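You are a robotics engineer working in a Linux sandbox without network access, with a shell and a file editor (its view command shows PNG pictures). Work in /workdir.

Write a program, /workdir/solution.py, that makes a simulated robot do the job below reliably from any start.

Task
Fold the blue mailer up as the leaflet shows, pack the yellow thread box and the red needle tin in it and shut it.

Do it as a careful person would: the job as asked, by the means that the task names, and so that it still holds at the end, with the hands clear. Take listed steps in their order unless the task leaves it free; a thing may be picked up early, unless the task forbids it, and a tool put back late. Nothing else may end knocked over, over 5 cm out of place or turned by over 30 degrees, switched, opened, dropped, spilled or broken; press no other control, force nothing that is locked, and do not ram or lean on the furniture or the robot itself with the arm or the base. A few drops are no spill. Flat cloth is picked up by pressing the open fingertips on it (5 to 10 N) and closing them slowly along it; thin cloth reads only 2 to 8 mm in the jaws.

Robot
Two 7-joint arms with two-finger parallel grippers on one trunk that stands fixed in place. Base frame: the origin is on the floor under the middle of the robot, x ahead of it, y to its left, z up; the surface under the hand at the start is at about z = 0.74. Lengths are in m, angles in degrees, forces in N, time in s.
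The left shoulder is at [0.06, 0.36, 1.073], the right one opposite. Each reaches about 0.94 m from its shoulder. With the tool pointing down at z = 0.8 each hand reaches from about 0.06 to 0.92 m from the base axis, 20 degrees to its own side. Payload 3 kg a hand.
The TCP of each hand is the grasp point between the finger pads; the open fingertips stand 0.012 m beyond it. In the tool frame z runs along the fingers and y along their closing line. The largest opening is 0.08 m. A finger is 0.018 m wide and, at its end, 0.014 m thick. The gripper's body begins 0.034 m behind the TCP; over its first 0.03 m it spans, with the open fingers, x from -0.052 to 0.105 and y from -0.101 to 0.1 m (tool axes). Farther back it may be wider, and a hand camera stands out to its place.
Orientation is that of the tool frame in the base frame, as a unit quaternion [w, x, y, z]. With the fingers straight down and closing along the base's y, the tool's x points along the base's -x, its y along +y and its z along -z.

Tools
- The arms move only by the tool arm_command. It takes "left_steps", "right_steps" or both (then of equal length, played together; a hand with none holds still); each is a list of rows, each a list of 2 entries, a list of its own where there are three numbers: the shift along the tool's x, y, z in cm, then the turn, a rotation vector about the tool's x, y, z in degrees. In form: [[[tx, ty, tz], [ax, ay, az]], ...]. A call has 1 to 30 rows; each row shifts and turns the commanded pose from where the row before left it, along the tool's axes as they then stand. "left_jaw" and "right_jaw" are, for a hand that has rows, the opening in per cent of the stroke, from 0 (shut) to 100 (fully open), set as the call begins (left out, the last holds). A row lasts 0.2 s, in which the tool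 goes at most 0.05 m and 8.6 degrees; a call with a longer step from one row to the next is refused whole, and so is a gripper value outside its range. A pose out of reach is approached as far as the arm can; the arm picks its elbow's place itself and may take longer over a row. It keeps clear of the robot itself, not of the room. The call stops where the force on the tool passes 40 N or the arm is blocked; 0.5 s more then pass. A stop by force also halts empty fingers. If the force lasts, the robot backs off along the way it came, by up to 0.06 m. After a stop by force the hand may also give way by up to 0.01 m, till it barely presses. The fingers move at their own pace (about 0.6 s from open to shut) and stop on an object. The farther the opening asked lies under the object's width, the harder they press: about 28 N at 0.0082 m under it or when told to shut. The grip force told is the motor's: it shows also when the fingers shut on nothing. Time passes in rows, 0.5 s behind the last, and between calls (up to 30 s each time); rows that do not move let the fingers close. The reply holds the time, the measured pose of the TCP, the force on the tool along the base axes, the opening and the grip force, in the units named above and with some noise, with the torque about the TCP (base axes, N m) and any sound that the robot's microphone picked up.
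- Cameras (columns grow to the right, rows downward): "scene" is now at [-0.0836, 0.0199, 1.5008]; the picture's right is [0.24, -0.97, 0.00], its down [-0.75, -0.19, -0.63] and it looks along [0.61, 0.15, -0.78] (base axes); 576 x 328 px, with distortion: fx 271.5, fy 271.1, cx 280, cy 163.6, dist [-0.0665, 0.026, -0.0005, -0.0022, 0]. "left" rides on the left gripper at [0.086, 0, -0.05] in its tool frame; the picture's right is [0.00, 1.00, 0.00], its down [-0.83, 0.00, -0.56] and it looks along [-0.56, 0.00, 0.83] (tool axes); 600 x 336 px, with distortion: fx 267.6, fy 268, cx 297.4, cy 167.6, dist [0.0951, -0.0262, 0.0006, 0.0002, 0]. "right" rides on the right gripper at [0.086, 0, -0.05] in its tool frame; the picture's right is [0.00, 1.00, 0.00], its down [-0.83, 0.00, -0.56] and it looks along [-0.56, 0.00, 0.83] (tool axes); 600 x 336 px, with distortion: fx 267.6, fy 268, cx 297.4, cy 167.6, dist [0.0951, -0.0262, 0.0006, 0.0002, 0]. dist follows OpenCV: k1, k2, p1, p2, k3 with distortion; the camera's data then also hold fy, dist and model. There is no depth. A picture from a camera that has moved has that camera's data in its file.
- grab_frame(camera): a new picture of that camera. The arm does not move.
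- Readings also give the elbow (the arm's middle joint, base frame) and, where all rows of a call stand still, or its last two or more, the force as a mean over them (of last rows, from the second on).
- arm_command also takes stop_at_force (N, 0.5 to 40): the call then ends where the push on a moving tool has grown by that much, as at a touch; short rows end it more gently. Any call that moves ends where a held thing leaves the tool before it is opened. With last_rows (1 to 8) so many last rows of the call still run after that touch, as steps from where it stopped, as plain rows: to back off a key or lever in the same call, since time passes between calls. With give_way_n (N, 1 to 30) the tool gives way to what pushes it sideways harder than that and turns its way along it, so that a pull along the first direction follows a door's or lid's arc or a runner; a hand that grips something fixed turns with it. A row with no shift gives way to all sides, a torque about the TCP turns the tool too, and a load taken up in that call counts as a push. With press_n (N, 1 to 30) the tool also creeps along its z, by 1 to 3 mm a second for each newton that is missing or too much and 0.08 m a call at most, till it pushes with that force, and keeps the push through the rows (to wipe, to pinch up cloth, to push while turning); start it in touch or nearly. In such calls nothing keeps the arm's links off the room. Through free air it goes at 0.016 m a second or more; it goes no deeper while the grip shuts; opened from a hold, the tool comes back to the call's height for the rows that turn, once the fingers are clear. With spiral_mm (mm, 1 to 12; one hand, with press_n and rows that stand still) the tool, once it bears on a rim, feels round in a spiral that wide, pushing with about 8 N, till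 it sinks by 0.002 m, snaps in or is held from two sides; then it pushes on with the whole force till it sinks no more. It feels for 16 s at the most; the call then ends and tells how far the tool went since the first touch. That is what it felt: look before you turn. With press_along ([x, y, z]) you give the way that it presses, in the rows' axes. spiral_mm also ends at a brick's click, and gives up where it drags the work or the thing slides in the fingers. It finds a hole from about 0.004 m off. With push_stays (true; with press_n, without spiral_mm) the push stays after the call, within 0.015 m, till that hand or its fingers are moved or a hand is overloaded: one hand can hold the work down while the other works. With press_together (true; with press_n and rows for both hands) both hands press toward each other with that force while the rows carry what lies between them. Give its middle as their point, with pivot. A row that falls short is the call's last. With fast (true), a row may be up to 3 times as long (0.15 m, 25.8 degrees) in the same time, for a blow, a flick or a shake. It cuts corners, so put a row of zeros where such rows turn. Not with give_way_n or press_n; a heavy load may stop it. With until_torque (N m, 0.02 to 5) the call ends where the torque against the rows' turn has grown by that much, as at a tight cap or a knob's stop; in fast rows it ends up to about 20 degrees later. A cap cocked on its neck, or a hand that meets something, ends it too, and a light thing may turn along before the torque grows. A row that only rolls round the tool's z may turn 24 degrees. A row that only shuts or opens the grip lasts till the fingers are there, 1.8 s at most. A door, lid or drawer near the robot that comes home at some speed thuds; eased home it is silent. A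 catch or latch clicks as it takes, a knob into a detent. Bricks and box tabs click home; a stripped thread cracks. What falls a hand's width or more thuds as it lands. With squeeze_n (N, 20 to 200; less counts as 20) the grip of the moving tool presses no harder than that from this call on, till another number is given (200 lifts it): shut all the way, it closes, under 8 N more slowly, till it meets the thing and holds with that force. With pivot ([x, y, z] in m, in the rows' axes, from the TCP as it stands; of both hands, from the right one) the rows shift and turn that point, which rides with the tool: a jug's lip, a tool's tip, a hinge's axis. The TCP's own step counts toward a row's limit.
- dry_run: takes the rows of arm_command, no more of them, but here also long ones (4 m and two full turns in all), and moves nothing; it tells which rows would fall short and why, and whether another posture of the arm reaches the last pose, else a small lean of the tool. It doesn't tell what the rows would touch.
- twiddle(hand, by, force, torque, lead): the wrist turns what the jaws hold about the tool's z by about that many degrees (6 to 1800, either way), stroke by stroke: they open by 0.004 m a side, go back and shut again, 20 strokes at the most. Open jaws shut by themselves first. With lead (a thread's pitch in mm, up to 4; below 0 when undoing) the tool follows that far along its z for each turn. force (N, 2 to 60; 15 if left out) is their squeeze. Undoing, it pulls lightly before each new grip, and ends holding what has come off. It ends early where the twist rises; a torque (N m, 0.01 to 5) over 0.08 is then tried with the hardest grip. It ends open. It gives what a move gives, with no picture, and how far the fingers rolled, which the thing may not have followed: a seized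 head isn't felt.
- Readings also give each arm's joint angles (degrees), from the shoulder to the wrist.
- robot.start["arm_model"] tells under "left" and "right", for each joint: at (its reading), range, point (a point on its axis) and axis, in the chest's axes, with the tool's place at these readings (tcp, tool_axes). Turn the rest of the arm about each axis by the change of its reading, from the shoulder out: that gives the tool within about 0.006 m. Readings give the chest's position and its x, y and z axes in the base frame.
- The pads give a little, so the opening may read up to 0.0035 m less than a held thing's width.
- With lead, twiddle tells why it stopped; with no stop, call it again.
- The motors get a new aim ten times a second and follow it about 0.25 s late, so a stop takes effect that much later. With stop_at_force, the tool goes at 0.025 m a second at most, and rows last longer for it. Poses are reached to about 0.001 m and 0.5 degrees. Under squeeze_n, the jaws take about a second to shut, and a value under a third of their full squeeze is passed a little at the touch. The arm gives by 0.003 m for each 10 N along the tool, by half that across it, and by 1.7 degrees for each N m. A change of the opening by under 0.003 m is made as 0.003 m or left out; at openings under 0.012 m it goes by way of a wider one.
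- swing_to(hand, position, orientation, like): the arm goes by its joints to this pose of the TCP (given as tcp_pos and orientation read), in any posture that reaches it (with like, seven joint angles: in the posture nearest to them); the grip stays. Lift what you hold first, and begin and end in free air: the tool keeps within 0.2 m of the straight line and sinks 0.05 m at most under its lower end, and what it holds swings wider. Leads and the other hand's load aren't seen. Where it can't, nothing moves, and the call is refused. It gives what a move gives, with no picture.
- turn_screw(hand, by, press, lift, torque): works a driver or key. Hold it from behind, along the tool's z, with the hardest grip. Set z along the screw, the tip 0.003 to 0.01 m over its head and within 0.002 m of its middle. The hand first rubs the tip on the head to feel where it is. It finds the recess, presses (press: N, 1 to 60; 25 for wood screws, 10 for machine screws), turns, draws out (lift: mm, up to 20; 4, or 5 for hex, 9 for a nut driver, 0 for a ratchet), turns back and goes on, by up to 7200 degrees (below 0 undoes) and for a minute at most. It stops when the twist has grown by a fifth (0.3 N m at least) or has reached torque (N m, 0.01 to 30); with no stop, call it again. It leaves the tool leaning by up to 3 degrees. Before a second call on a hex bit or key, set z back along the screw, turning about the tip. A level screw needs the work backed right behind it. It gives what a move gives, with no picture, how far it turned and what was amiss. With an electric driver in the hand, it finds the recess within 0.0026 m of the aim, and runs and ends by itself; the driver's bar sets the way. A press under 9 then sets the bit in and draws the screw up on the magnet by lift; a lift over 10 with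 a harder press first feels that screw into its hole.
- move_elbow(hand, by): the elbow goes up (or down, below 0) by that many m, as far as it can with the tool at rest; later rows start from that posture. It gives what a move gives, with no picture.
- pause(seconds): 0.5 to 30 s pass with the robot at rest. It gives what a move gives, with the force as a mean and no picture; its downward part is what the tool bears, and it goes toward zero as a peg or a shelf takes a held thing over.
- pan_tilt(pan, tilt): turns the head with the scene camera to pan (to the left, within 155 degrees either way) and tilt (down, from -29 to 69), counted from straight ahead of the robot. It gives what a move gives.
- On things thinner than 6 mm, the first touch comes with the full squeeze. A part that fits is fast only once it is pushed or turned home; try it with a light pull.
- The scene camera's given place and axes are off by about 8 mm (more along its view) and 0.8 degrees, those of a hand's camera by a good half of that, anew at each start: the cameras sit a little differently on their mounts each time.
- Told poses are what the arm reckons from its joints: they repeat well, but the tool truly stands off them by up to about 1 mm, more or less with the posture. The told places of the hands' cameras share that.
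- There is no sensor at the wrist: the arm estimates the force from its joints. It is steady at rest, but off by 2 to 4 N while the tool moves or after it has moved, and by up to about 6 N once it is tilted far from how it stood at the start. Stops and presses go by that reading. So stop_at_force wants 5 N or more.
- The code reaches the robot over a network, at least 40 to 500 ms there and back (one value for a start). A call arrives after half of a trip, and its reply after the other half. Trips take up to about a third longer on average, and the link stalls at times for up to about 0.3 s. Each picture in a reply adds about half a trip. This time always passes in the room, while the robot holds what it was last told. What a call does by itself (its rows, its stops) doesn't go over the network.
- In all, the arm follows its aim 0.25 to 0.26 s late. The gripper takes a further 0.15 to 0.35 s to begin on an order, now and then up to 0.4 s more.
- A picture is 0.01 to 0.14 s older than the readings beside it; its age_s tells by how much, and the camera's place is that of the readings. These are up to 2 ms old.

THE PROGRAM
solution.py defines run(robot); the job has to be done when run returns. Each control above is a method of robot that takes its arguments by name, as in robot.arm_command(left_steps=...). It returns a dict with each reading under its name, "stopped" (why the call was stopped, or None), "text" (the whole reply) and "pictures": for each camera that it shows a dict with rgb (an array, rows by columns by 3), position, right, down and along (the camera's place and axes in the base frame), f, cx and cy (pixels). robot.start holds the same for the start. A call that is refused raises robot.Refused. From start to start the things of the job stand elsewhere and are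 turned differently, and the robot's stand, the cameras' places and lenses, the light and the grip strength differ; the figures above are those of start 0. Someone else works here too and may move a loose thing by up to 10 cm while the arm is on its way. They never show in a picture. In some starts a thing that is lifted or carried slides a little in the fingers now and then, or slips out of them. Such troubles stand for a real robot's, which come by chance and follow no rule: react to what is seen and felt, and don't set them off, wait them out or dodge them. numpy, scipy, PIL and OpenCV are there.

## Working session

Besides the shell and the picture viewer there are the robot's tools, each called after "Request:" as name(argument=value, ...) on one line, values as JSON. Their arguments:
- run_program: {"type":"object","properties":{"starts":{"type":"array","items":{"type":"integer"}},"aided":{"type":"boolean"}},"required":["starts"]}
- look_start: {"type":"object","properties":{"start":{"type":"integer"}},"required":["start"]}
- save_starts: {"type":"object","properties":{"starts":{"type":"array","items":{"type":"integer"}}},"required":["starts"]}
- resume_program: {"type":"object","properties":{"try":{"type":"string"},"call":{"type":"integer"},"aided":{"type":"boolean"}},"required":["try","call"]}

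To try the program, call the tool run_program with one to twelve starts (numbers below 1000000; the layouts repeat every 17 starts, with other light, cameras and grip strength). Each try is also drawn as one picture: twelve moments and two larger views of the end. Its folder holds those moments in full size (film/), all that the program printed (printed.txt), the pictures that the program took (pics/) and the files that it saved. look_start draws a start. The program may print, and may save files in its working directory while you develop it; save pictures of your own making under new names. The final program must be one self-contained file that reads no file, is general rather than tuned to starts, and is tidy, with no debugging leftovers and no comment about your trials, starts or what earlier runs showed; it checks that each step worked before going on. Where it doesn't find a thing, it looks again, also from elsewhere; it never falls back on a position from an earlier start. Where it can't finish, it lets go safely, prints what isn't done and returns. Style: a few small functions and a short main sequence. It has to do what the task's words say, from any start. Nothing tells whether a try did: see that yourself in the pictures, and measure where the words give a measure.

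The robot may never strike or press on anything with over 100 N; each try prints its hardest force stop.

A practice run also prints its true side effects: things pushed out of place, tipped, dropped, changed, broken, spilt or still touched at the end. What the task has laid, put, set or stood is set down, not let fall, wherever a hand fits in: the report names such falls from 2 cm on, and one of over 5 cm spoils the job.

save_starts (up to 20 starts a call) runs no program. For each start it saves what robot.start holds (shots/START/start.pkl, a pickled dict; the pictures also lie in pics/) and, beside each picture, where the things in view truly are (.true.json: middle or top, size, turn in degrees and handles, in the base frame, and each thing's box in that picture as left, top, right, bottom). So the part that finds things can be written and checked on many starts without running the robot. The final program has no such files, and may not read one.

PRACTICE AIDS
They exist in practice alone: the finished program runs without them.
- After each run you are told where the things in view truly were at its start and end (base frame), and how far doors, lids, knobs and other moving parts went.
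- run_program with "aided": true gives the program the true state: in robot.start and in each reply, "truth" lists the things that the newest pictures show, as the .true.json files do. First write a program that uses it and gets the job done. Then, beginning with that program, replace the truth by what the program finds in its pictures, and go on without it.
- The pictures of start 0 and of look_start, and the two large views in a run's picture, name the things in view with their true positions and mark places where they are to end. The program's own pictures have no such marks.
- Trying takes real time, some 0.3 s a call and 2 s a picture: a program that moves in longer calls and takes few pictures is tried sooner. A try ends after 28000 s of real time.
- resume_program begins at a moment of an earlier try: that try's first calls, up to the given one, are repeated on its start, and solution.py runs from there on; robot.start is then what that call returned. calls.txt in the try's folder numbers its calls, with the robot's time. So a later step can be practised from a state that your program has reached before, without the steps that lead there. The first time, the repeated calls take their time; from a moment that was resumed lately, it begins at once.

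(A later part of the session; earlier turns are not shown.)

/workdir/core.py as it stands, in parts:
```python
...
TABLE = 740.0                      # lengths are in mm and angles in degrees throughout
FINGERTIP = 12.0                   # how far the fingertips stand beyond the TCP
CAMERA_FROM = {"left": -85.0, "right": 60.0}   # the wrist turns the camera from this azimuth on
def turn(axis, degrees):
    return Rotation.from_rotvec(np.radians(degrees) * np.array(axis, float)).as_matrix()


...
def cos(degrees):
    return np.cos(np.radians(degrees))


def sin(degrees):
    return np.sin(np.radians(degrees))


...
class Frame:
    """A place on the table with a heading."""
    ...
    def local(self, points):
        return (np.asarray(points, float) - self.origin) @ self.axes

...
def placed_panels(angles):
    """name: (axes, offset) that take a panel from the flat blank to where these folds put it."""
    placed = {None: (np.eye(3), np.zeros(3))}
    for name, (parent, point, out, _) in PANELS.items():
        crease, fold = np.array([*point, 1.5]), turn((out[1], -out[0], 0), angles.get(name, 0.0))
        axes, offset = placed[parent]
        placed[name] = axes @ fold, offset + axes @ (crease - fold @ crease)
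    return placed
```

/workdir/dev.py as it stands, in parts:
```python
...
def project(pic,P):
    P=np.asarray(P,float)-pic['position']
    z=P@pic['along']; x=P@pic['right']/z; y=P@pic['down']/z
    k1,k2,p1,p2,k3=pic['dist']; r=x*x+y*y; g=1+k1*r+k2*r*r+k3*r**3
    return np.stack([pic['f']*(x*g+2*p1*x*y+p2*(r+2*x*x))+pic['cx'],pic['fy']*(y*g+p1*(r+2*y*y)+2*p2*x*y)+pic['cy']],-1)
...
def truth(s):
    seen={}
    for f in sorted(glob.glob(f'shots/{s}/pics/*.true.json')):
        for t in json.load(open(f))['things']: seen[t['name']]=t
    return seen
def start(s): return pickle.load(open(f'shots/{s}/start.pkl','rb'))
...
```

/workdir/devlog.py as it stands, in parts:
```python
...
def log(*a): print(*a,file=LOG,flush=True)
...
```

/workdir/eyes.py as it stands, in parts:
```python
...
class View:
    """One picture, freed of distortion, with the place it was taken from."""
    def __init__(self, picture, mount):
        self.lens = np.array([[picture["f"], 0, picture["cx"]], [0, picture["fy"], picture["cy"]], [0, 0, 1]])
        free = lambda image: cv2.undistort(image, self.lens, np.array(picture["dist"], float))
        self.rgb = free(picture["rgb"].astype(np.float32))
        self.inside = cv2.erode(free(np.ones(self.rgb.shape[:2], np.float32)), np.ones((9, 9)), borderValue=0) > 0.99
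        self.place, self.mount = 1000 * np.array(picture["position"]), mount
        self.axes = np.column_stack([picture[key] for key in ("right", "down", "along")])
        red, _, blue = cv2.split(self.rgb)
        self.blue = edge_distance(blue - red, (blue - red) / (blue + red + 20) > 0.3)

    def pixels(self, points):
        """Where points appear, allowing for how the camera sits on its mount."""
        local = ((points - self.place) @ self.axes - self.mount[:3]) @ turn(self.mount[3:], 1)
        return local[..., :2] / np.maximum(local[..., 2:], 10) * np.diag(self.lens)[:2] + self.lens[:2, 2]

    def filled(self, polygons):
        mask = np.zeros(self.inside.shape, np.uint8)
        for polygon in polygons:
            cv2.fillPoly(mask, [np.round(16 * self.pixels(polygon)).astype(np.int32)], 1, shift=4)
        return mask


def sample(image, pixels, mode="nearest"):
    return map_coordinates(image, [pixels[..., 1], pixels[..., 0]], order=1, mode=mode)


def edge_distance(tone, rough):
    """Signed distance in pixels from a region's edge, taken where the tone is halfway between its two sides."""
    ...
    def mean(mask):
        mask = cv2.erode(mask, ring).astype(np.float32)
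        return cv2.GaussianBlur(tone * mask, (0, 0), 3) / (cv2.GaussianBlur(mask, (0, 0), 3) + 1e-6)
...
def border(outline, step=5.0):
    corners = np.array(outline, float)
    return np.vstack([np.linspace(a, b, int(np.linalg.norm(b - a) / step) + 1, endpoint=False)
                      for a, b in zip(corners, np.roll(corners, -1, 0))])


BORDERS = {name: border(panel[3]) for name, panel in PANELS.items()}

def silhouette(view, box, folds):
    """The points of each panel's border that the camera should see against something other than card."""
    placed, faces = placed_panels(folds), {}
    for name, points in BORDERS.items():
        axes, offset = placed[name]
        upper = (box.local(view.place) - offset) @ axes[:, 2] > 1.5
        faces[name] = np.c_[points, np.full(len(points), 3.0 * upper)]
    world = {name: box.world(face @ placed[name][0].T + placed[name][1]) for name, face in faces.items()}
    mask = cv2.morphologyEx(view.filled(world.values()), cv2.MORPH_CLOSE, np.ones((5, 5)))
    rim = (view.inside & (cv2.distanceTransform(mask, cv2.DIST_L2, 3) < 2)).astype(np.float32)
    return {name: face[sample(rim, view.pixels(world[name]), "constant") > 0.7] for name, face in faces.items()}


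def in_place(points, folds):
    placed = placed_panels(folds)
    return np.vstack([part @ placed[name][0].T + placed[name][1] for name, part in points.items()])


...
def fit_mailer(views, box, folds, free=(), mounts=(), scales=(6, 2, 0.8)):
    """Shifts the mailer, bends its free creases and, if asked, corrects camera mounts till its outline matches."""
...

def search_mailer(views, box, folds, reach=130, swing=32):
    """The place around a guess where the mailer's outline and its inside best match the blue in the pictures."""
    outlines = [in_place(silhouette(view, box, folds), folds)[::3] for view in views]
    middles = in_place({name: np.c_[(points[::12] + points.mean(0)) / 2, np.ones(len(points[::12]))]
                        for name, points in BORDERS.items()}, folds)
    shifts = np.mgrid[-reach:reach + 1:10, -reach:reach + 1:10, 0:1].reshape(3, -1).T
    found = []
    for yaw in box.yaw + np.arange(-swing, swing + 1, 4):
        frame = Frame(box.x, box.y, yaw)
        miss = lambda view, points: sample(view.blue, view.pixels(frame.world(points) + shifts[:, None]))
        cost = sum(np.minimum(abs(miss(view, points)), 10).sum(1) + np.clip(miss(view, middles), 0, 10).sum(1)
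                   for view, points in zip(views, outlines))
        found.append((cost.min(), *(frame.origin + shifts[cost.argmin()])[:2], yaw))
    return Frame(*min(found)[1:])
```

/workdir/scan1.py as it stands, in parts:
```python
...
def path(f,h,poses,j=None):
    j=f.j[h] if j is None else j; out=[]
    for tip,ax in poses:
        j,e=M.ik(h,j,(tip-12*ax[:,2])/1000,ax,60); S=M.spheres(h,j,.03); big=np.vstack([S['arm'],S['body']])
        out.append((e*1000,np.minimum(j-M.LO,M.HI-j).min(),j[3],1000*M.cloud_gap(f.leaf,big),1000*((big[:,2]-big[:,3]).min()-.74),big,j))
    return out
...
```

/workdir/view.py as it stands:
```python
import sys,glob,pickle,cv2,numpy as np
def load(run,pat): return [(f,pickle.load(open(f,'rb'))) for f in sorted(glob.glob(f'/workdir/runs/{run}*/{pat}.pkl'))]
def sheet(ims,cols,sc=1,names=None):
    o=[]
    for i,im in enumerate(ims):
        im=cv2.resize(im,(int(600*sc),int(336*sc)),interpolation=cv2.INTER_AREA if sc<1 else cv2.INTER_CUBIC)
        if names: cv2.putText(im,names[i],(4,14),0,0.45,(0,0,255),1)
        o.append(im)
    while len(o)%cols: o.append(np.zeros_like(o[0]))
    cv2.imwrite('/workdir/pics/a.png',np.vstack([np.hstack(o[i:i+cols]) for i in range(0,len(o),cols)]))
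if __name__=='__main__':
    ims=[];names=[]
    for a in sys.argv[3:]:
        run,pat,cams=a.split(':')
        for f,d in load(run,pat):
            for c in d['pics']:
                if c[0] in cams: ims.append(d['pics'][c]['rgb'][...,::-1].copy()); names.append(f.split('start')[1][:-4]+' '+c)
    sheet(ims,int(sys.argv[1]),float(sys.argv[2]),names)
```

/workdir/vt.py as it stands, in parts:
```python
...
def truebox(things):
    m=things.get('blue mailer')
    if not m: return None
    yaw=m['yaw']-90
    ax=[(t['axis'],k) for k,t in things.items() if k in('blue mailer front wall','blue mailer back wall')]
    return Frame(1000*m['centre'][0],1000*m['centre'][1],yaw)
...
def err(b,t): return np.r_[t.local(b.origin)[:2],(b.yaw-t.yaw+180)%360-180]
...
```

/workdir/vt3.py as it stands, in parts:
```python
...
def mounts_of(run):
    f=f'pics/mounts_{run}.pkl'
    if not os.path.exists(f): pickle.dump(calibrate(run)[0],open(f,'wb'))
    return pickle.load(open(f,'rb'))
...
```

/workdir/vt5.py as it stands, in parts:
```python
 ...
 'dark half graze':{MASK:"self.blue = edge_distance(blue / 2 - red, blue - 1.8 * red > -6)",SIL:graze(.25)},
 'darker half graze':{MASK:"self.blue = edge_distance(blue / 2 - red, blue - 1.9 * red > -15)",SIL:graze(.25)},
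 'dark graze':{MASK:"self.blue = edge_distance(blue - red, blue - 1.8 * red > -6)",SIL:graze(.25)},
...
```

```bash
cd /workdir; python3 - <<'EOF'
import view,dev,numpy as np,cv2
ims=[];names=[]
def crop(p,c,r):
    px=dev.project(p,c); d=np.linalg.norm(np.array(c)-p['position']); r=int(r*p['f']/d)
    if not(20<px[0]<580 and 20<px[1]<320): return None
    im=cv2.copyMakeBorder(p['rgb'][...,::-1].copy(),400,400,400,400,0); x,y=px.astype(int)+400
    return cv2.resize(im[y-r:y+r,x-r:x+r],(230,230),interpolation=cv2.INTER_CUBIC)
for n in range(17):
    T=dev.truth(n); c=np.mean([T[k]['centre'] for k in('yellow thread box','red needle tin') if k in T],0)
    im=crop(dev.start(n)['pictures']['left'],c,.13)
    if im is not None: cv2.putText(im,str(n),(4,14),0,.5,(255,255,255)); ims.append(im)
for n in (4,5,12,16):
    for f,d in view.load(f'066_start{n}','v*item'):
        k='yellow thread box' if len([i for i in names if i==n])<3 else 'red needle tin'; names.append(n)
        if k in d['things']:
            im=crop(d['pics']['left'],d['things'][k]['centre'],.1)
            if im is not None: ims.append(im)
while len(ims)%8: ims.append(0*ims[0])
cv2.imwrite('pics/a.png',np.vstack([np.hstack(ims[i:i+8]) for i in range(0,len(ims),8)]))
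EOF
```

```text
(no output)
```

View /workdir/pics/a.png

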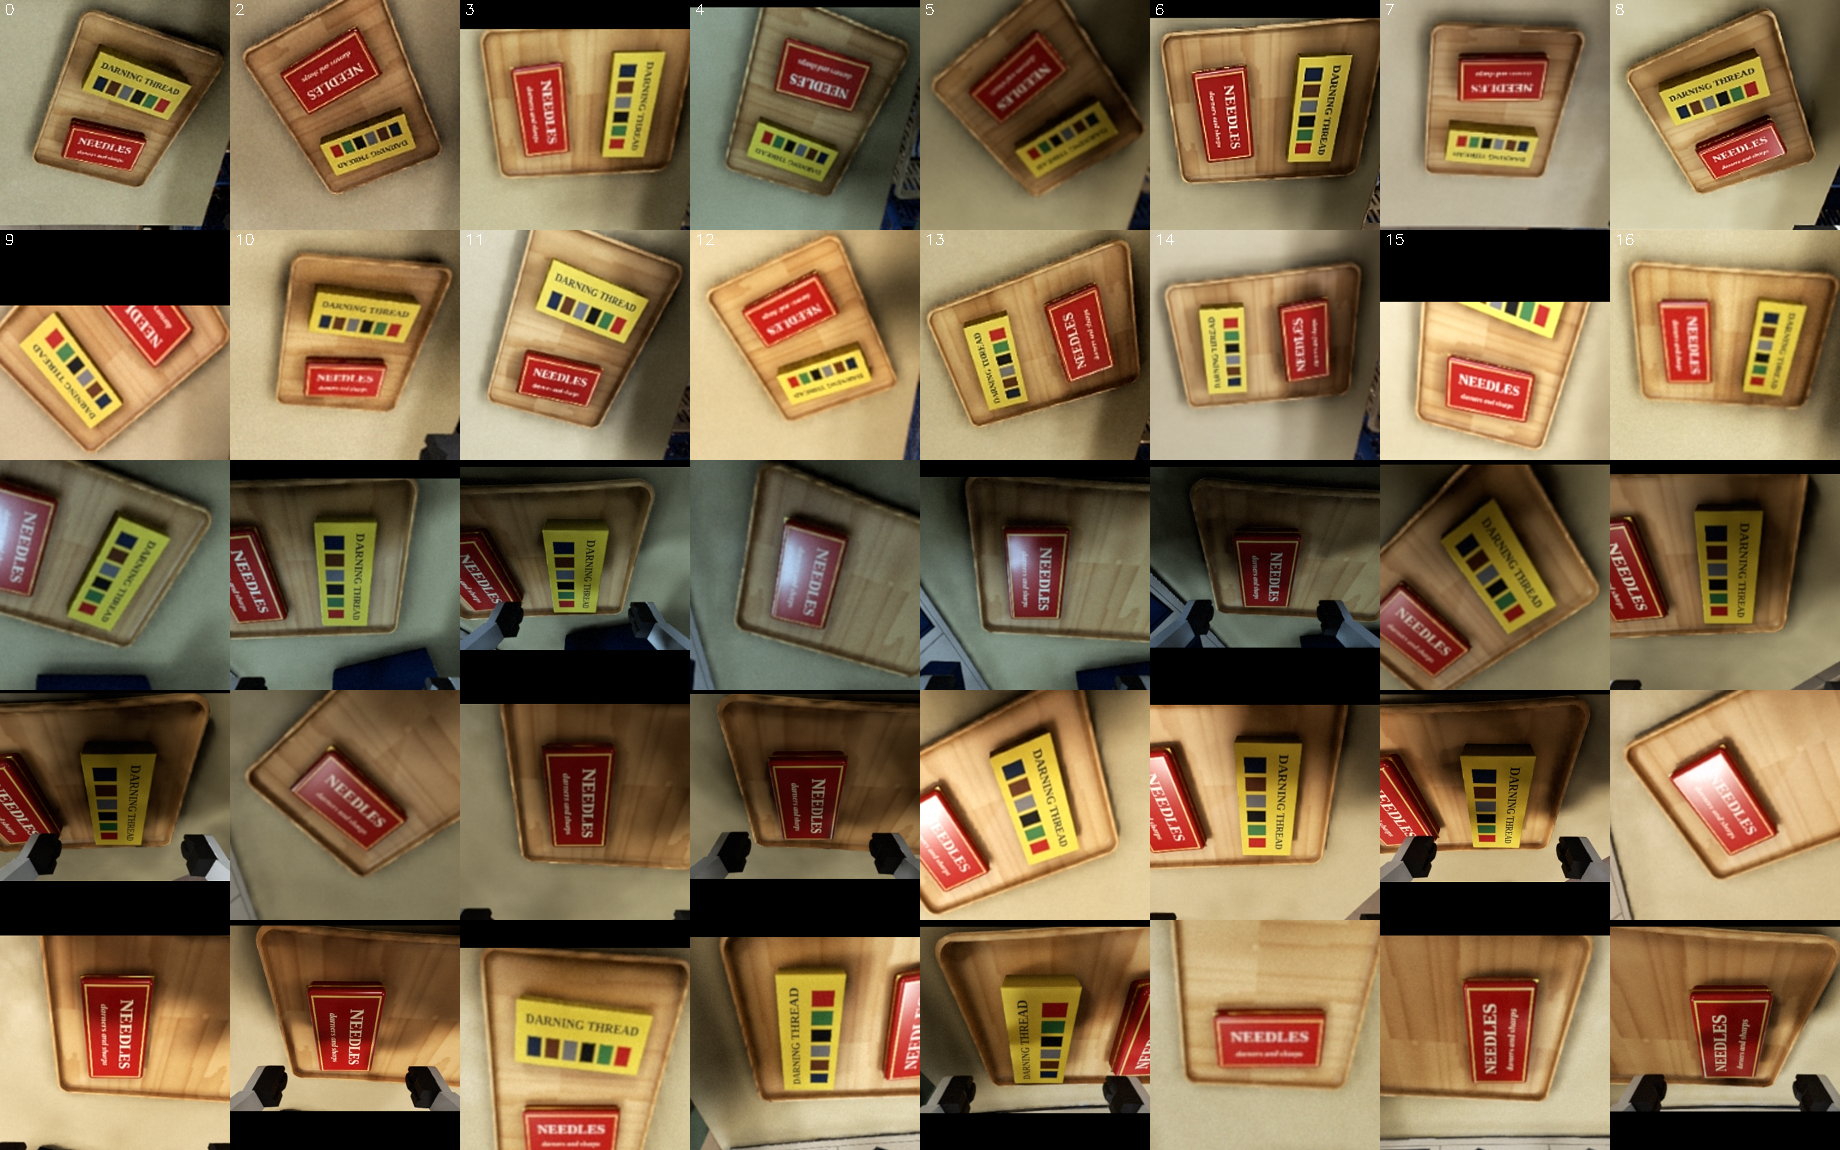

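```bash
cd /workdir; python3 - <<'EOF'
s=open('eyes.py').read()
s=s.replace("self.blue = edge_distance(blue - red, (blue - red) / (blue + red + 20) > 0.3)","self.blue = edge_distance(blue / 2 - red, blue - 1.9 * red > -15)")
a=s.index("def silhouette"); b=s.index("def in_place")
s=s[:a]+'''def silhouette(view, box, folds):
    """The points of each panel's border that the camera should see against something other than card."""
    placed, faces, world, facing = placed_panels(folds), {}, {}, {}
    for name, points in BORDERS.items():
        axes, offset = placed[name]
        over = (box.local(view.place) - offset) @ axes[:, 2] - CARD / 2
        faces[name] = np.c_[points, np.full(len(points), CARD * (over > 0))]
        world[name] = box.world(faces[name] @ axes.T + offset)
        facing[name] = abs(over) > 0.25 * np.linalg.norm(view.place - world[name].mean(0))
    mask = cv2.morphologyEx(view.filled(world.values()), cv2.MORPH_CLOSE, np.ones((5, 5)))
    rim = (view.inside & (cv2.distanceTransform(mask, cv2.DIST_L2, 3) < 2)).astype(np.float32)
    return {name: faces[name][facing[name] & (sample(rim, view.pixels(world[name])) > 0.7)] for name in faces}


'''+s[b:]
s=s.replace('''def sample(image, pixels, mode="nearest"):
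    return map_coordinates(image, [pixels[..., 1], pixels[..., 0]], order=1, mode=mode)''','''def sample(image, pixels):
    return map_coordinates(image, [pixels[..., 1], pixels[..., 0]], order=1, mode="nearest")''')
s=s[:s.index("def search_mailer")]+'''def best_place(clues, guess, reach, swing, step):
    """The best place on a grid round a guess, and its score. A clue is (view, image, points that it rates)."""
    shifts = np.mgrid[-reach:reach + 1:step, -reach:reach + 1:step, 0:1].reshape(3, -1).T
    found = []
    for yaw in guess.yaw + np.linspace(-swing, swing, 2 * int(np.ceil(swing / step)) + 1):
        frame = Frame(guess.x, guess.y, yaw)
        score = sum(sample(image, view.pixels(frame.world(points) + shifts[:, None])).mean(1) for view, image, points in clues)
        found.append((score.max(), *(frame.origin + shifts[score.argmax()])[:2], yaw))
    return Frame(*max(found)[1:]), max(found)[0]


def search_mailer(views, box, folds, reach=130, swing=32):
    """The place round a guess where the mailer's outline and its inside best match the pictures."""
    middles = in_place({name: np.c_[(points[::16] + points.mean(0)) / 2, np.ones(len(points[::16]))]
                        for name, points in BORDERS.items()}, folds)
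    clues = [(view, -np.minimum(abs(view.blue), 10), in_place(silhouette(view, box, folds), folds)[::4]) for view in views]
    clues += [(view, -np.clip(view.blue, 0, 10), middles) for view in views]
    return best_place([clue for clue in clues if len(clue[2]) > 10], box, reach, swing, 8)[0]


def rectangle(length, width, step):
    return border([(length / 2, width / 2), (-length / 2, width / 2), (-length / 2, -width / 2), (length / 2, -width / 2)], step)


def stands_out(view, tone, ring, margin):
    """Clues for a shape whose tone is higher inside its edge than outside."""
    tone = cv2.GaussianBlur(tone * view.inside, (0, 0), 1)
    return [(view, tone, ring(-margin)), (view, -tone, ring(margin))]


def find_item(view, item, guess, reach, floor):
    """Where the thread box or the tin lies on a floor of this height, or None."""
    red, green, blue = cv2.split(np.log(view.rgb + 12))
    hue = item.hue * (2 * green - red - blue)
    tone = np.clip(hue - np.median(hue[view.inside]), 0, 0.8)
    def ring(out, step):
        points = rectangle(item.length + 2 * out, item.width + 2 * out, step)
        return np.vstack([np.c_[points, np.full(len(points), z)] for z in (floor, floor + item.height)])
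    place, _ = best_place(stands_out(view, tone, lambda out: ring(out, 24), 7), guess, reach, 90, 8)
    place, _ = best_place(stands_out(view, tone, lambda out: ring(out, 8), 4), place, 9, 9, 3)
    place, score = best_place(stands_out(view, tone, lambda out: ring(out, 4), 2), place, 3, 3, 1)
    return place, score


def find_leaflet(view):
    """Where the leaflet's grey stand is, or None."""
    red, _, blue = cv2.split(view.rgb)
    tone = np.clip(np.minimum(red, blue) / (np.maximum(red, blue) + 8), 0.6, 0.95)
    def ring(out):
        foot, (up, across) = rectangle(193 + 2 * out, 420 + 2 * out, 25), rectangle(295 + 2 * out, 420 + 2 * out, 25).T
        return np.vstack([np.c_[foot, np.zeros(len(foot))], np.c_[31.5 - up * sin(26), across, 132.5 + up * cos(26)]])
    place, _ = best_place(stands_out(view, tone, ring, 14), Frame(450, 0, 0), 400, 0, 16)
    return best_place(stands_out(view, tone, ring, 7), place, 21, 6, 3)
'''
open('eyes.py','w').write(s)
s=open('core.py').read()
s=s.replace("FINGERTIP = 12.0 ","CARD = 3.0                         # the card's thickness\nFINGERTIP = 12.0 ").replace("np.array([*point, 1.5])","np.array([*point, CARD / 2])")
open('core.py','w').write(s)
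EOF
rm -f pics/mounts_*; cat > vt6.py <<'EOF'
exec(open('vt3.py').read().split("rng=")[0])
from collections import namedtuple
Item=namedtuple('Item','name length width height hue')
ITEMS=[Item('yellow thread box',100,46,20,1),Item('red needle tin',90,52,18,-1)]
def tf(t): return Frame(1000*t['centre'][0],1000*t['centre'][1],t['yaw']+(0 if t['size'][0]>t['size'][1] else 90))
def e2(p,t): e=err(p,t); e[2]=(e[2]+90)%180-90; return e
def startjob(n):
    S=dev.start(n); T=dev.truth(n); t0=time.time()
    v=View(S['pictures']['scene'],np.zeros(6)); L,sc=find_leaflet(v); l=T.get('mailer leaflet')
    o=f'{n:3d} leaf {sc:.2f} '+(str(err(L,Frame(1000*l['centre'][0],1000*l['centre'][1],l['yaw']-90))) if l else f'{L.x:.0f},{L.y:.0f}')
    b=search_mailer([v],Frame(650,-200,0),{},300,48); b,_,ok=fit_mailer([v],b,{}); o+=f' box {err(b,truebox(T))} {ok.mean():.2f}'
    v=View(S['pictures']['left'],np.zeros(6))
    for it in ITEMS:
        p,sc=find_item(v,it,Frame(L.x+240,L.y+50),180,4); o+=f' | {sc:.2f} {e2(p,tf(T[it.name])) if it.name in T else None}'
    return o+f' {time.time()-t0:.1f}s'
def runjob(n):
    run=f'066_start{n}'; m=mounts_of(run); out=[]
    for f,d in V.load(run,'v*item')+V.load(run,'v*placed'):
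        o=f'{n} {os.path.basename(f)}'
        for c in d['pics']:
          v=View(d['pics'][c],m[c])
          for it in ITEMS:
            if it.name not in d['things']: continue
            t=tf(d['things'][it.name]); p,sc=find_item(v,it,Frame(t.x+20,t.y-20),120,4); o+=f' |{c[0]} {sc:.2f} {e2(p,t)}'
        out.append(o)
    return '\n'.join(out)
if __name__=='__main__':
    with Pool(2) as p:
        print(*p.map(startjob,range(17)),sep='\n'); print(*p.map(runjob,(4,5,12,16)),sep='\n')
EOF
time OMP_NUM_THREADS=1 python3 vt6.py
```

```text
  0 leaf 0.07 [-297.  135.    6.] box [ 11.9 -12.2   0.7] 0.97 | 0.05 [140.6 159.3 -68.5] | 0.03 [  9.  217.7  13. ] 1.8s
  1 leaf 0.16 159,-415 box [-25.9  -7.9   0.5] 0.97 | 0.00 [ 878.6 -221.    26. ] | 0.00 [ 851.2 -237.    19. ] 1.7s
  2 leaf 0.16 [-251.   176.9   -5. ] box [-11.7  -7.7   0.4] 1.00 | 0.05 [-258.4  -30.4   67. ] | 0.09 [-56.8  -6.4   4. ] 1.7s
  3 leaf 0.16 [-234. -599.   -3.] box [ 3.6  0.5 -0.4] 0.84 | 0.00 [-420. -852.  -78.] | 0.00 [-513.7 -704.6  -85. ] 1.9s
  4 leaf 0.09 [-21.  17.   0.] box [-2.8 18.   0.1] 0.95 | 0.23 [-0.4  0.9  0.5] | 0.33 [-0.1  4.1  0. ] 1.6s
  5 leaf 0.15 [-226.5 -698.5    4. ] box [-9.6  2.4  0.1] 0.99 | 0.00 [ 499.1 -924.5  -25. ] | 0.00 [ 388.9 -888.5  -32. ] 1.6s
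  6 leaf 0.16 [-147. -518.    6.] box [17.6  7.8 -0.1] 0.97 | 0.00 [ -71. -431.   86.] | 0.02 [ -49.7 -314.3  -71.5] 1.5s
  7 leaf 0.08 [-29.  -5.   0.] box [-12.6  -0.3   0.4] 0.84 | 0.14 [ 3.4 -3.7  0. ] | 0.23 [-5.   1.1  0. ] 1.6s
  8 leaf 0.16 [-151.3  113.1   -3. ] box [-19.1  21.2   0.2] 0.99 | 0.19 [-0.5 -6.3 -0.5] | 0.15 [165.5  32.6  60. ] 1.7s
  9 leaf 0.16 168,383 box [-26.6  10.9  -0.6] 0.81 | 0.03 [ 22.4 -50.9 -77.5] | 0.13 [5.5 5.9 0.5] 1.7s
 10 leaf 0.15 [-185.  -482.3   -3. ] box [20.5  1.5 -0.6] 0.82 | 0.00 [-330.3   33.7  -67.5] | 0.02 [-357.5  123.6   60.5] 1.8s
 11 leaf 0.15 [-188.1  206.4    0. ] box [-0.2 11.8  1. ] 0.99 | 0.24 [-4.8  1.4  1. ] | 0.10 [136.4  93.8 -76. ] 1.8s
 12 leaf 0.14 [-186.1  176.8   -2. ] box [-25.3  -0.1  -0.8] 0.67 | 0.09 [-32.  -20.5 -89.5] | 0.24 [-2.5  3.7 -1. ] 1.8s
 13 leaf 0.16 [-262.1  281.6   -7. ] box [19.9 -8.3  0.6] 0.80 | 0.05 [  28.  -260.6   71.5] | 0.03 [  11.1 -127.5  -23.5] 1.8s
 14 leaf 0.16 [-186.  121.    3.] box [-2.3  5.   0.6] 0.99 | 0.13 [33.1  1.3 -1.5] | 0.13 [13.7  2.7  1. ] 1.7s
 15 leaf 0.16 [-214. -579.    0.] box [7.2 5.4 0.9] 0.95 | 0.00 [-822.3  110.3   30. ] | 0.00 [-795.6  298.7   23. ] 1.7s
 16 leaf 0.16 [-166.1 -575.2    5. ] box [-12.1   1.    0.9] 0.68 | 0.00 [  48.2 -441.4   59.5] | 0.00 [-352. -716.  -78.] 1.6s
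4 v217_item.pkl |l 0.24 [-1.7  1.5 -1. ] |l 0.23 [-1.2 -3.4  0. ]
4 v219_item.pkl |l 0.37 [-2.2  0.2 -0.5] |l 0.21 [ 6.4  6.9 -1. ]
4 v221_item.pkl |l 0.33 [3.2 0.2 0.5] |l 0.23 [-0.3  5.1 -0.5]
4 v235_item.pkl |l 0.17 [-1. -4. -2.] |l 0.24 [-1.2 -3.4  0. ]
4 v237_item.pkl |l 0.12 [-29. -23. -90.] |l 0.25 [-4.6 -2.3 -1. ]
4 v239_item.pkl |l 0.00 [112.  99. -39.] |l 0.31 [-3.4  1.2  0. ]
4 v232_placed.pkl |l 0.33 [14.  1.  0.] |l 0.08 [ 92.9 170.9 -75.5] |r 0.12 [ 1. 21.  0.] |r 0.14 [-3.6 -2.  -0.5]
4 v250_placed.pkl |l 0.21 [14.   2.  -0.5] |l 0.22 [  9.6 -23.2   0. ] |r 0.12 [ 1. 23.  0.] |r 0.16 [-1.1 -5.  -2. ]
5 v217_item.pkl |l 0.39 [0.  0.  0.5] |l 0.25 [ 0.8 -4.9  1. ]
5 v219_item.pkl |l 0.40 [-0.6 -0.8 -0.5] |l 0.27 [-2.2  6.3 -1. ]
5 v221_item.pkl |l 0.35 [-1.4 -0.2  0.5] |l 0.17 [ -4.4   7.  -10. ]
5 v235_item.pkl |l 0.03 [ 99.  90. -75.] |l 0.25 [ 0.8 -4.9  1. ]
5 v237_item.pkl |l 0.00 [131. 103. -21.] |l 0.26 [-5.6 -4.3  0. ]
5 v239_item.pkl |l 0.00 [-112. -152.  -78.] |l 0.38 [-7.1 -0.1  0. ]
5 v232_placed.pkl |l 0.35 [ 2.  0. -1.] |l 0.00 [  31.5 -186.2  -32. ] |r 0.14 [-1.  23.   0.5] |r 0.01 [  18.3 -155.3   44.5]
5 v250_placed.pkl |l 0.27 [ 0.  2. -1.] |l 0.24 [ 6.  -4.   0.5] |r 0.15 [-1.  25.   0.5] |r 0.15 [ 2. -5.  0.]
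12 v229_item.pkl |l 0.31 [-0.9  0.4 -1.5] |l 0.21 [-1.7  1.  -2. ]
12 v231_item.pkl |l 0.35 [-0.9  0.4 -0.5] |l 0.24 [-3.3  6.4 -2. ]
12 v233_item.pkl |l 0.31 [ 0.   0.  -0.5] |l 0.16 [-3.7  7.8 -8. ]
12 v247_item.pkl |l 0.12 [-1. -7.  0.] |l 0.23 [-0.4  1.4 -1. ]
12 v249_item.pkl |l 0.03 [-25.    1.  -84.5] |l 0.25 [-2.5  3.7 -1. ]
12 v251_item.pkl |l 0.00 [-89. 103. -74.] |l 0.37 [-6.7  0.3 -1. ]
12 v244_placed.pkl |l 0.39 [ 1.  0. -1.] |l 0.03 [197.   54.3 -24.5] |r 0.13 [ 2. 20.  1.] |r 0.07 [ 29.6  -8.4 -26. ]
12 v262_placed.pkl |l 0.30 [-0.   2.   0.5] |l 0.31 [ 6.  -3.   0.5] |r 0.13 [ 0.6 21.   0. ] |r 0.16 [-1. -1. -4.]
16 v217_item.pkl |l 0.25 [ 1.1 -0.9 -0.5] |l 0.28 [-1. -9.  0.]
16 v219_item.pkl |l 0.33 [ 0.2 -2.   0.5] |l 0.22 [-1.  -1.   0.5]
16 v221_item.pkl |l 0.28 [-2.7 -2.4  0.5] |l 0.20 [0. 1. 0.]
16 v236_item.pkl |l 0.13 [  1.  -10.    2.5] |l 0.27 [-1. -9. -1.]
16 v238_item.pkl |l 0.00 [  48. -105.   67.] |l 0.28 [-7.  1. -1.]
16 v240_item.pkl |l 0.00 [112. 152. -78.] |l 0.39 [ 0. -2.  0.]
16 v233_placed.pkl |l 0.35 [-5. -1.  0.] |l 0.10 [ 117.  -150.    43.5] |r 0.13 [-1.  2. -3.] |r 0.13 [ 2.   7.  -4.5]
16 v252_placed.pkl |l 0.26 [-1. -2.  0.] |l 0.30 [-8.   3.   0.5] |r 0.14 [ 0.  0. -1.] |r 0.13 [-1.  8. -1.]
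real	0m27.658s
user	0m50.385s
sys	0m2.063s
```

```bash
cd /workdir; python3 - <<'EOF'
s=open('eyes.py').read()
s=s[:s.index("def rectangle")]+'''def find_item(view, item, near, reach, least=0.8):
    """Where a patch of the item's colour lies that has at least this share of its length and width, or None."""
    red, green, blue = cv2.split(np.log(cv2.GaussianBlur(view.rgb, (3, 3), 0) + 12))
    hue = item.hue * (2 * green - red - blue)
    mask = ((hue - np.median(hue[view.inside]) > 0.38) & view.inside).astype(np.uint8)
    mask = cv2.morphologyEx(cv2.morphologyEx(mask, cv2.MORPH_CLOSE, np.ones((5, 5))), cv2.MORPH_OPEN, np.ones((3, 3)))
    for patch in sorted(cv2.findContours(mask, cv2.RETR_EXTERNAL, cv2.CHAIN_APPROX_NONE)[0], key=cv2.contourArea, reverse=True):
        (x, y), sides, yaw = cv2.minAreaRect(view.on_level(patch[:, 0], 4 + item.height / 2).astype(np.float32))
        shares = np.sort(sides) / (item.width, item.length)
        if np.hypot(x - near.x, y - near.y) < reach and least < shares.min() and shares.max() < 1.6:
            return Frame(x, y, (yaw + 90 * (sides[0] < sides[1]) + 30) % 180 - 30), shares
    return None


def find_leaflet(view, near):
    """Where the leaflet's stand shows grey against the table, and how clearly."""
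    _, green, blue = cv2.split(np.log(cv2.GaussianBlur(view.rgb, (3, 3), 0) + 12))
    tone = np.clip(abs(green - blue), 0.05, 0.2) / 0.15
    def edge(out):
        half = [(-96 - out, 0, 0), (-96 - out, 210 + out, 0), (96, 210 + out, 0), (-33 - out * 0.44, 210 + out, 265 + out * 0.9), (-33 - out * 0.44, 0, 265 + out * 0.9)]
        return border(half + [(u, -v, z) for u, v, z in half[-2:0:-1]], 20)
    clues = lambda out: [(view, tone, edge(out)), (view, -tone, edge(-out))]
    return best_place(clues(6), best_place(clues(14), near, 320, 0, 14)[0], 21, 6, 3)
'''
s=s.replace('''    def filled(self''','''    def on_level(self, pixels, height):
        """The places (x, y) at a height over the table that these pixels show."""
        rays = np.c_[pixels, np.ones(len(pixels))] @ np.linalg.inv(self.lens).T @ (self.axes @ turn(self.mount[3:], 1)).T
        eye = self.place + self.axes @ self.mount[:3]
        return eye[:2] + rays[:, :2] * (TABLE + height - eye[2]) / np.minimum(rays[:, 2:], -0.05)

    def filled(self''')
open('eyes.py','w').write(s)
s=open('vt6.py').read()
s=s.replace("L,sc=find_leaflet(v); l=","b=search_mailer([v],Frame(650,-200,0),{},300,48); L,sc=find_leaflet(v,Frame(b.x-200,b.y+300,0)); l=")
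s=s.replace("    b=search_mailer([v],Frame(650,-200,0),{},300,48); b,_","    b,_")
s=s.replace("p,sc=find_item(v,it,Frame(L.x+240,L.y+50),180,4); o+=f' | {sc:.2f} {e2(p,tf(T[it.name])) if it.name in T else None}'","r=find_item(v,it,Frame(L.x+240,L.y+50),250); o+=f' | {(r[1]*100).astype(int)} {e2(r[0],tf(T[it.name]))}' if r and it.name in T else f' | {r}'")
s=s.replace("p,sc=find_item(v,it,Frame(t.x+20,t.y-20),120,4); o+=f' |{c[0]} {sc:.2f} {e2(p,t)}'","r=find_item(v,it,Frame(t.x+20,t.y-20),150,.4); o+=f' |{c[0]} {(r[1]*100).astype(int)} {e2(r[0],t)}' if r else ' |-'")
open('vt6.py','w').write(s)
EOF
time OMP_NUM_THREADS=1 python3 vt6.py
```

```text
  0 leaf 0.36 [14. -4.  0.] box [ 11.9 -12.2   0.7] 0.97 | [121 109] [ 5.5 -0.8 -1.7] | [115 101] [ 2.7 -0.9 -0.3] 1.5s
  1 leaf 0.29 313,168 box [-25.9  -7.9   0.5] 0.97 | [111 107] [-3.1  1.6  0.2] | None 1.4s
  2 leaf 0.34 [-11.6 -15.6  -2. ] box [-11.7  -7.7   0.4] 1.00 | [122 106] [-6.1 -3.  -0.5] | [ 98 100] [-6.7 -3.8  0. ] 1.4s
  3 leaf 0.44 [2. 4. 0.] box [ 3.6  0.5 -0.4] 0.84 | [114 104] [-2.9  9.7  0.1] | [96 97] [-4.1  9.8 -0.5] 1.5s
  4 leaf 0.45 [-1. 15.  0.] box [-2.8 18.   0.1] 0.95 | [114 103] [-1.5  0.9 -0.2] | [91 95] [ 0.5  2.6 -0.3] 1.5s
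  5 leaf 0.30 [-4.7  8.2  1. ] box [-9.6  2.4  0.1] 0.99 | [117 108] [-7.1  3.1 -2.6] | [97 97] [-8.  -1.8 -0.3] 1.4s
  6 leaf 0.45 [12.  8.  0.] box [17.6  7.8 -0.1] 0.97 | [118 109] [0.9 6.8 0.7] | [104 103] [-0.9  2.3  0.4] 1.4s
  7 leaf 0.38 [-30.  -6.   0.] box [-12.6  -0.3   0.4] 0.84 | [135 105] [ 1.3 -3.3 -0.5] | [101  93] [ 0.6 -5.4 -1. ] 1.3s
  8 leaf 0.43 [-14.8  22.8   0. ] box [-19.1  21.2   0.2] 0.99 | [128 106] [-1.7 -6.8 -1.2] | [121 101] [-1.5 -7.2  0.5] 1.3s
  9 leaf 0.31 296,188 box [-26.6  10.9  -0.6] 0.81 | [109 102] [ 6.   6.9 -0.3] | None 1.4s
 10 leaf 0.41 [13.6  8.7  0. ] box [20.5  1.5 -0.6] 0.82 | [126 108] [ 7.3 -3.   0.8] | [115  98] [ 6.1 -3.3  0.5] 1.3s
 11 leaf 0.32 [-3.4  6.8  0. ] box [-0.2 11.8  1. ] 0.99 | [110 106] [-2.1 -0.1  0.3] | [100  99] [-3.9  0.4  1.2] 1.4s
 12 leaf 0.45 [-12.1   3.8  -2. ] box [-25.3  -0.1  -0.8] 0.67 | [129 106] [-1.9  0.4 -0.6] | [98 97] [-3.7 -0.6 -0.5] 1.1s
 13 leaf 0.25 [12.  -2.2  2. ] box [19.9 -8.3  0.6] 0.80 | [108 110] [-7.3  1.5 -1.3] | [101 101] [-6.1 -0.4 -1. ] 1.2s
 14 leaf 0.35 [-8.  2.  0.] box [-2.3  5.   0.6] 0.99 | [104 105] [-2.4  2.5 -0.5] | [97 99] [ 0.2  1.7 -0.9] 1.1s
 15 leaf 0.43 [-2.  8.  0.] box [7.2 5.4 0.9] 0.95 | None | [98 99] [ 2.1  2.  -0.1] 1.3s
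 16 leaf 0.31 [-7.1 -4.9 -1. ] box [-12.1   1.    0.9] 0.68 | [117 111] [ 3.7  5.6 -0.2] | [ 97 100] [ 0.7  0.7 -1.1] 1.3s
4 v217_item.pkl |l [116 110] [ 2.2  2.4 -0.2] |l [ 94 102] [ 0.   2.7 -0.3]
4 v219_item.pkl |l [110 111] [ 4.1 -0.5 -1. ] |l [110 106] [ 1.9  0.  -0.4]
4 v221_item.pkl |l [113 121] [8.  0.4 0. ] |l [120 114] [ 2.8  0.2 -0.5]
4 v235_item.pkl |- |l [ 92 102] [ 0.3  1.5 -1.9]
4 v237_item.pkl |l [101  59] [-28.3 -22.  -88.9] |l [102 105] [0.8 1.4 0.1]
4 v239_item.pkl |- |l [105  96] [10.8  1.3  0.4]
4 v232_placed.pkl |l [109 100] [9.7 1.2 0.2] |- |r [ 79 103] [ 2.7 15.4  0.8] |r [122  87] [98.2 86.5 14.1]
4 v250_placed.pkl |l [115 103] [ 7.4 -1.  -0.3] |l [ 52 137] [-52.8  22.6  89.5] |r [ 78 104] [ 2.8 18.7 -1.6] |r [145 142] [4.8 4.7 8.4]
5 v217_item.pkl |l [110 106] [ 3.4 -0.2  0.1] |l [100  99] [-0.2 -0.  -0.5]
5 v219_item.pkl |l [109 106] [4.9 0.3 0. ] |l [111 102] [ 0.5 -0.6  0. ]
5 v221_item.pkl |l [113 112] [10.1  0.1  0.1] |l [130 110] [2.4 1.5 0.2]
5 v235_item.pkl |- |l [101  98] [ 0.2  0.3 -0.2]
5 v237_item.pkl |- |l [103 102] [-1.1 -0.2 -0.2]
5 v239_item.pkl |- |l [108 111] [ 2.  -0.6 -0.1]
5 v232_placed.pkl |l [109 102] [ 6.8  0.9 -0.6] |- |r [ 85 105] [ 1.6 16.8 -3.7] |-
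5 v250_placed.pkl |l [114 103] [ 5.3 -1.2  0.1] |l [134  96] [   0.1 -135.5    0.4] |r [ 88 104] [ 0.9 17.2  0.8] |r [127 108] [3.  9.5 0.6]
12 v229_item.pkl |l [108 106] [ 2.9  0.8 -0.6] |l [96 98] [-0.8 -0.4 -1.3]
12 v231_item.pkl |l [108 107] [ 5.   1.8 -0.3] |l [111 103] [ 1.2 -0.3 -0.7]
12 v233_item.pkl |l [114 114] [11.6  0.8 -0.3] |l [122 111] [ 2.6 -1.2 -0.8]
12 v247_item.pkl |l [147 108] [  0.3 -15.8   0.3] |l [ 99 100] [ 1.2  0.3 -0.9]
12 v249_item.pkl |- |l [102 103] [ 0.2 -0.1 -0.6]
12 v251_item.pkl |- |l [105 113] [ 3.1  0.4 -0.3]
12 v244_placed.pkl |l [108 102] [ 7.2  0.3 -0.2] |- |r [ 82 102] [ 3.  13.4 -3.2] |r [85 63] [ 31.5 -13.   50.6]
12 v262_placed.pkl |l [116 106] [ 5.5 -0.3  0.1] |- |r [ 82 103] [ 2.1 14.7 -0.5] |r [155 152] [ 5.7  5.8 13.8]
16 v217_item.pkl |l [114 104] [ 2.6 -2.3 -0.1] |l [98 98] [ 0.8 -4.6 -0. ]
16 v219_item.pkl |l [110 110] [-4.6 -1.6 -0.8] |l [103 103] [-4.8 -4.  -0.4]
16 v221_item.pkl |l [117 123] [-9.9 -3.1 -0.2] |l [118 123] [-9.8 -3.5  0.5]
16 v236_item.pkl |l [111 106] [-2.   5.3 -0.4] |l [105  98] [-0.5 -4.6 -3. ]
16 v238_item.pkl |- |l [102 100] [-3.2 -1.8 -0.4]
16 v240_item.pkl |- |l [106 108] [-7.9 -2.5 -0.1]
16 v233_placed.pkl |l [110 102] [-11.5  -0.9  -0.1] |- |r [ 83 104] [ -4.3 -13.4  -0.6] |r [123  74] [  22.7 -140.5   89.7]
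16 v252_placed.pkl |l [116 103] [-8.5  0.4  0.1] |l [ 72 127] [-16.2 134.2 -10.3] |r [ 83 105] [ -3.1 -14.7  -0.1] |r [137 112] [-5.7 -0.4  1.9]
real	0m13.303s
user	0m22.449s
sys	0m2.340s
```

Request:
save_starts(starts=[17,18,19,20,21,22,23,24,25,26,27,28,29,30,31,32,33,34,35,36])

```text
shots/17: start.pkl, pics/000_scene.true.json, pics/000_right.true.json, pics/000_left.true.json
shots/18: start.pkl, pics/000_scene.true.json, pics/000_right.true.json, pics/000_left.true.json
shots/19: start.pkl, pics/000_scene.true.json, pics/000_right.true.json, pics/000_left.true.json
shots/20: start.pkl, pics/000_scene.true.json, pics/000_right.true.json, pics/000_left.true.json
shots/21: start.pkl, pics/000_scene.true.json, pics/000_right.true.json, pics/000_left.true.json
shots/22: start.pkl, pics/000_scene.true.json, pics/000_right.true.json, pics/000_left.true.json
shots/23: start.pkl, pics/000_scene.true.json, pics/000_right.true.json, pics/000_left.true.json
shots/24: start.pkl, pics/000_scene.true.json, pics/000_right.true.json, pics/000_left.true.json
shots/25: start.pkl, pics/000_scene.true.json, pics/000_right.true.json, pics/000_left.true.json
shots/26: start.pkl, pics/000_scene.true.json, pics/000_right.true.json, pics/000_left.true.json
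shots/27: start.pkl, pics/000_scene.true.json, pics/000_right.true.json, pics/000_left.true.json
shots/28: start.pkl, pics/000_scene.true.json, pics/000_right.true.json, pics/000_left.true.json
shots/29: start.pkl, pics/000_scene.true.json, pics/000_right.true.json, pics/000_left.true.json
shots/30: start.pkl, pics/000_scene.true.json, pics/000_right.true.json, pics/000_left.true.json
shots/31: start.pkl, pics/000_scene.true.json, pics/000_right.true.json, pics/000_left.true.json
shots/32: start.pkl, pics/000_scene.true.json, pics/000_right.true.json, pics/000_left.true.json
shots/33: start.pkl, pics/000_scene.true.json, pics/000_right.true.json, pics/000_left.true.json
shots/34: start.pkl, pics/000_scene.true.json, pics/000_right.true.json, pics/000_left.true.json
shots/35: start.pkl, pics/000_scene.true.json, pics/000_right.true.json, pics/000_left.true.json
shots/36: start.pkl, pics/000_scene.true.json, pics/000_right.true.json, pics/000_left.true.json
```

```bash
cd /workdir; for r in runs/065* runs/066*; do echo $r; grep -E "TRUE (atD|look|placed)" $r/log.txt | cut -c1-52 | sed 's/TRUE//; s/tilt.*//; s/  */ /g' | tr '\n' ';'; echo; done; awk '$1>=196 && $1<=216' runs/066_start4/log.txt | cut -c1-170
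```

```text
runs/065_start0
 1 look [ 584. -115. 1.] dyaw 33 ; 3 look [0. 0. 1.] dyaw 0 ; 39 look [-1. -3. 2.] dyaw 0 ; 52 look [-2. 0. 2.] dyaw -1 ; 56 look [-1. -0. 2.] dyaw 0 ;101 look [-8. 1. 2.] dyaw 0 ;117 look [-30. -0. 1.] dyaw 0 ;121 look [0. 0. 2.] dyaw 0 ;172 look [-1. -0. 1.] dyaw 0 ;197 look [ 0. -5. 1.] dyaw 0 ;231 look [0. 0. 1.] dyaw 0 ;250 look [-2. -0. 1.] dyaw 1 ;
runs/065_start13
 1 look [ 687. -242. 1.] dyaw 7 ; 3 look [0. 0. 1.] dyaw 0 ; 10 look [-28. -22.8 2. ] dyaw 0 ; 17 look [-9.7 -4.9 2. ] dyaw 0 ;
runs/065_start3
 1 look [ 666. -219. 1.] dyaw -4 ; 3 look [0. 0. 1.] dyaw 0 ; 10 look [-25.6 7.2 2. ] dyaw 0 ; 46 look [-1. -4. 1.] dyaw 0 ; 59 look [-4. 0. 1.] dyaw -1 ; 63 look [0. 0. 2.] dyaw 0 ;108 look [-5. -0. 3.] dyaw 0 ;124 look [1. 0. 1.] dyaw 0 ;128 look [-1. -0. 2.] dyaw 0 ;179 look [-28. -0. 1.] dyaw 0 ;206 look [ 1. -5. 1.] dyaw 0 ;239 look [-0. 1. 1.] dyaw 0 ;258 look [0. 0. 1.] dyaw 0 ;
runs/066_start12
 3 look [ 723. -212. 1.] dyaw -17 ; 23 look [-37.1 -15.5 2. ] dyaw -6 ; 69 atD [-15. 1. 1.] dyaw -2 ; 87 look [-3. -1.1 2. ] dyaw 0 ; 96 look [-0. 1. 2.] dyaw 0 ;146 look [-4. -0. 2.] dyaw 0 ;164 look [-2. 1. 1.] dyaw 0 ;173 look [ 0. -1. 2.] dyaw 0 ;227 look [-1. -0. 1.] dyaw 0 ;244 placed [0. 0. 1.] dyaw 0 ;262 placed [ 1. -5. 1.] dyaw 0 ;266 look [ 1. -5. 1.] dyaw 0 ;311 look [-1. -1. 1.] dyaw 0 ;336 look [-3. -0. 1.] dyaw 0 ;
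runs/066_start13
 3 look [ 687. -242. 1.] dyaw 7 ;
runs/066_start16
 3 look [ 606. -151. 1.] dyaw -17 ; 57 atD [-16. 1. 1.] dyaw -2 ; 75 look [-2. -0.1 1. ] dyaw -1 ; 84 look [0. 0. 2.] dyaw 0 ;134 look [-6. -0. 2.] dyaw 0 ;152 look [0. 0. 1.] dyaw 0 ;161 look [-1. -0. 2.] dyaw 0 ;215 look [-28. -1. 1.] dyaw 0 ;233 placed [-0. 1. 1.] dyaw 0 ;252 placed [ 1. -5. 1.] dyaw 0 ;256 look [ 1. -5. 1.] dyaw 0 ;301 look [-2. 1. 1.] dyaw -1 ;326 look [ 1. -1. 1.] dyaw 0 ;
runs/066_start4
 3 look [ 637. -314. 1.] dyaw -21 ; 57 atD [-16. -1. 1.] dyaw -2 ; 75 look [-2. -0.1 2. ] dyaw -1 ; 84 look [-1.1 0.9 2. ] dyaw 0 ;134 look [-6. 1. 3.] dyaw 0 ;152 look [-2. -1. 1.] dyaw 0 ;161 look [ 0. -1. 2.] dyaw 0 ;215 look [-27. -0. 1.] dyaw 0 ;232 placed [-0. 1. 1.] dyaw 0 ;250 placed [ 0. -5. 1.] dyaw 0 ;254 look [ 0. -5. 1.] dyaw 0 ;300 look [0. 0. 1.] dyaw 0 ;325 look [ 1. -1. 1.] dyaw 0 ;
runs/066_start5
 3 look [ 690. -123. 1.] dyaw -18 ; 57 atD [-16. 0. 1.] dyaw -2 ; 75 look [-2. -0.1 2. ] dyaw -1 ; 84 look [1. 0.1 2. ] dyaw 0 ;134 look [-9. 1. 2.] dyaw 0 ;152 look [-30. -0. 1.] dyaw 0 ;161 look [-1. -0. 2.] dyaw 0 ;215 look [-2. -0. 1.] dyaw 0 ;232 placed [0. 0. 1.] dyaw 0 ;250 placed [ 0. -6. 1.] dyaw -1 ;254 look [ 0. -6. 1.] dyaw -1 ;299 look [0. 0. 1.] dyaw 0 ;324 look [-2. -0. 1.] dyaw 1 ;
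runs/066_start7
 3 look [ 628. -319. 1.] dyaw 13 ; 57 atD [-15. -2. 2.] dyaw -2 ; 75 look [-3. -0.1 1. ] dyaw -1 ; 84 look [-0.1 1. 2. ] dyaw 0 ;134 look [-6. 1. 3.] dyaw 0 ;152 look [ 0. -0.5 1. ] dyaw 0 ;161 look [-0. 1. 2.] dyaw 0 ;
196 TRUE  [1. 6. 1.] dyaw 1 tilt 0 F=90 B=89 fe+=90 be+=90 O-=90 T-=85 I-=94 O+=90 T+=99 I+=56
197  351s R 39.0,94.6,38.8 f2,-0,-1 g15.7 
198 TRUE  [-0.  4.  8.] dyaw 1 tilt 4 F=90 B=89 fe+=90 be+=90 O-=90 T-=85 I-=94 O+=89 T+=78 I+=92
199  353s R 39.7,94.6,26.9 f3,1,4 g14.8 
200 TRUE  [-0.  2.  1.] dyaw 0 tilt 0 F=90 B=89 fe+=90 be+=90 O-=90 T-=85 I-=94 O+=90 T+=72 I+=99
201  356s R 39.2,94.4,27.0 f2,-1,-1 g14.8 
202  357s R 15.0,95.7,25.2 f2,0,2 g15.1 
203  359s R 15.1,95.5,25.2 f2,0,0 g14.3 STOP row 5 (right hand): changed by as much as was asked
204  361s R 14.9,95.9,25.5 f1,-0,0 g9.2 
205 TRUE  [-26.   1.   2.] dyaw 0 tilt 0 F=90 B=88 fe+=90 be+=90 O-=90 T-=85 I-=95 O+=90 T+=74 I+=107
206  363s R 14.4,96.0,24.8 f2,0,4 g10.9 heard=click, click 
207 TRUE  [-27.  -0.   1.] dyaw 0 tilt 0 F=90 B=88 fe+=90 be+=90 O-=90 T-=85 I-=95 O+=90 T+=80 I+=100
208  367s R 14.7,94.8,20.8 f3,-1,9 g14.8 
209 TRUE  [-27.  -0.   2.] dyaw 0 tilt 0 F=90 B=89 fe+=90 be+=90 O-=90 T-=85 I-=95 O+=90 T+=81 I+=98
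210  368s R 15.0,95.3,30.0 f1,0,-2 g14.8 
211  371s R 15.0,95.3,29.9 f1,0,-2 g49.8 
212  374s R 39.3,215.2,231.0 f1,-1,-1 g49.8 
215 TRUE look [-27.  -0.   1.] dyaw 0 tilt 0 fe+=90 be+=90 O-=90 T-=85 I-=95 O+=90 T+=81 I+=98
216  376s L 16.8,-278.1,200.5 f2,0,1 g39.8 
```

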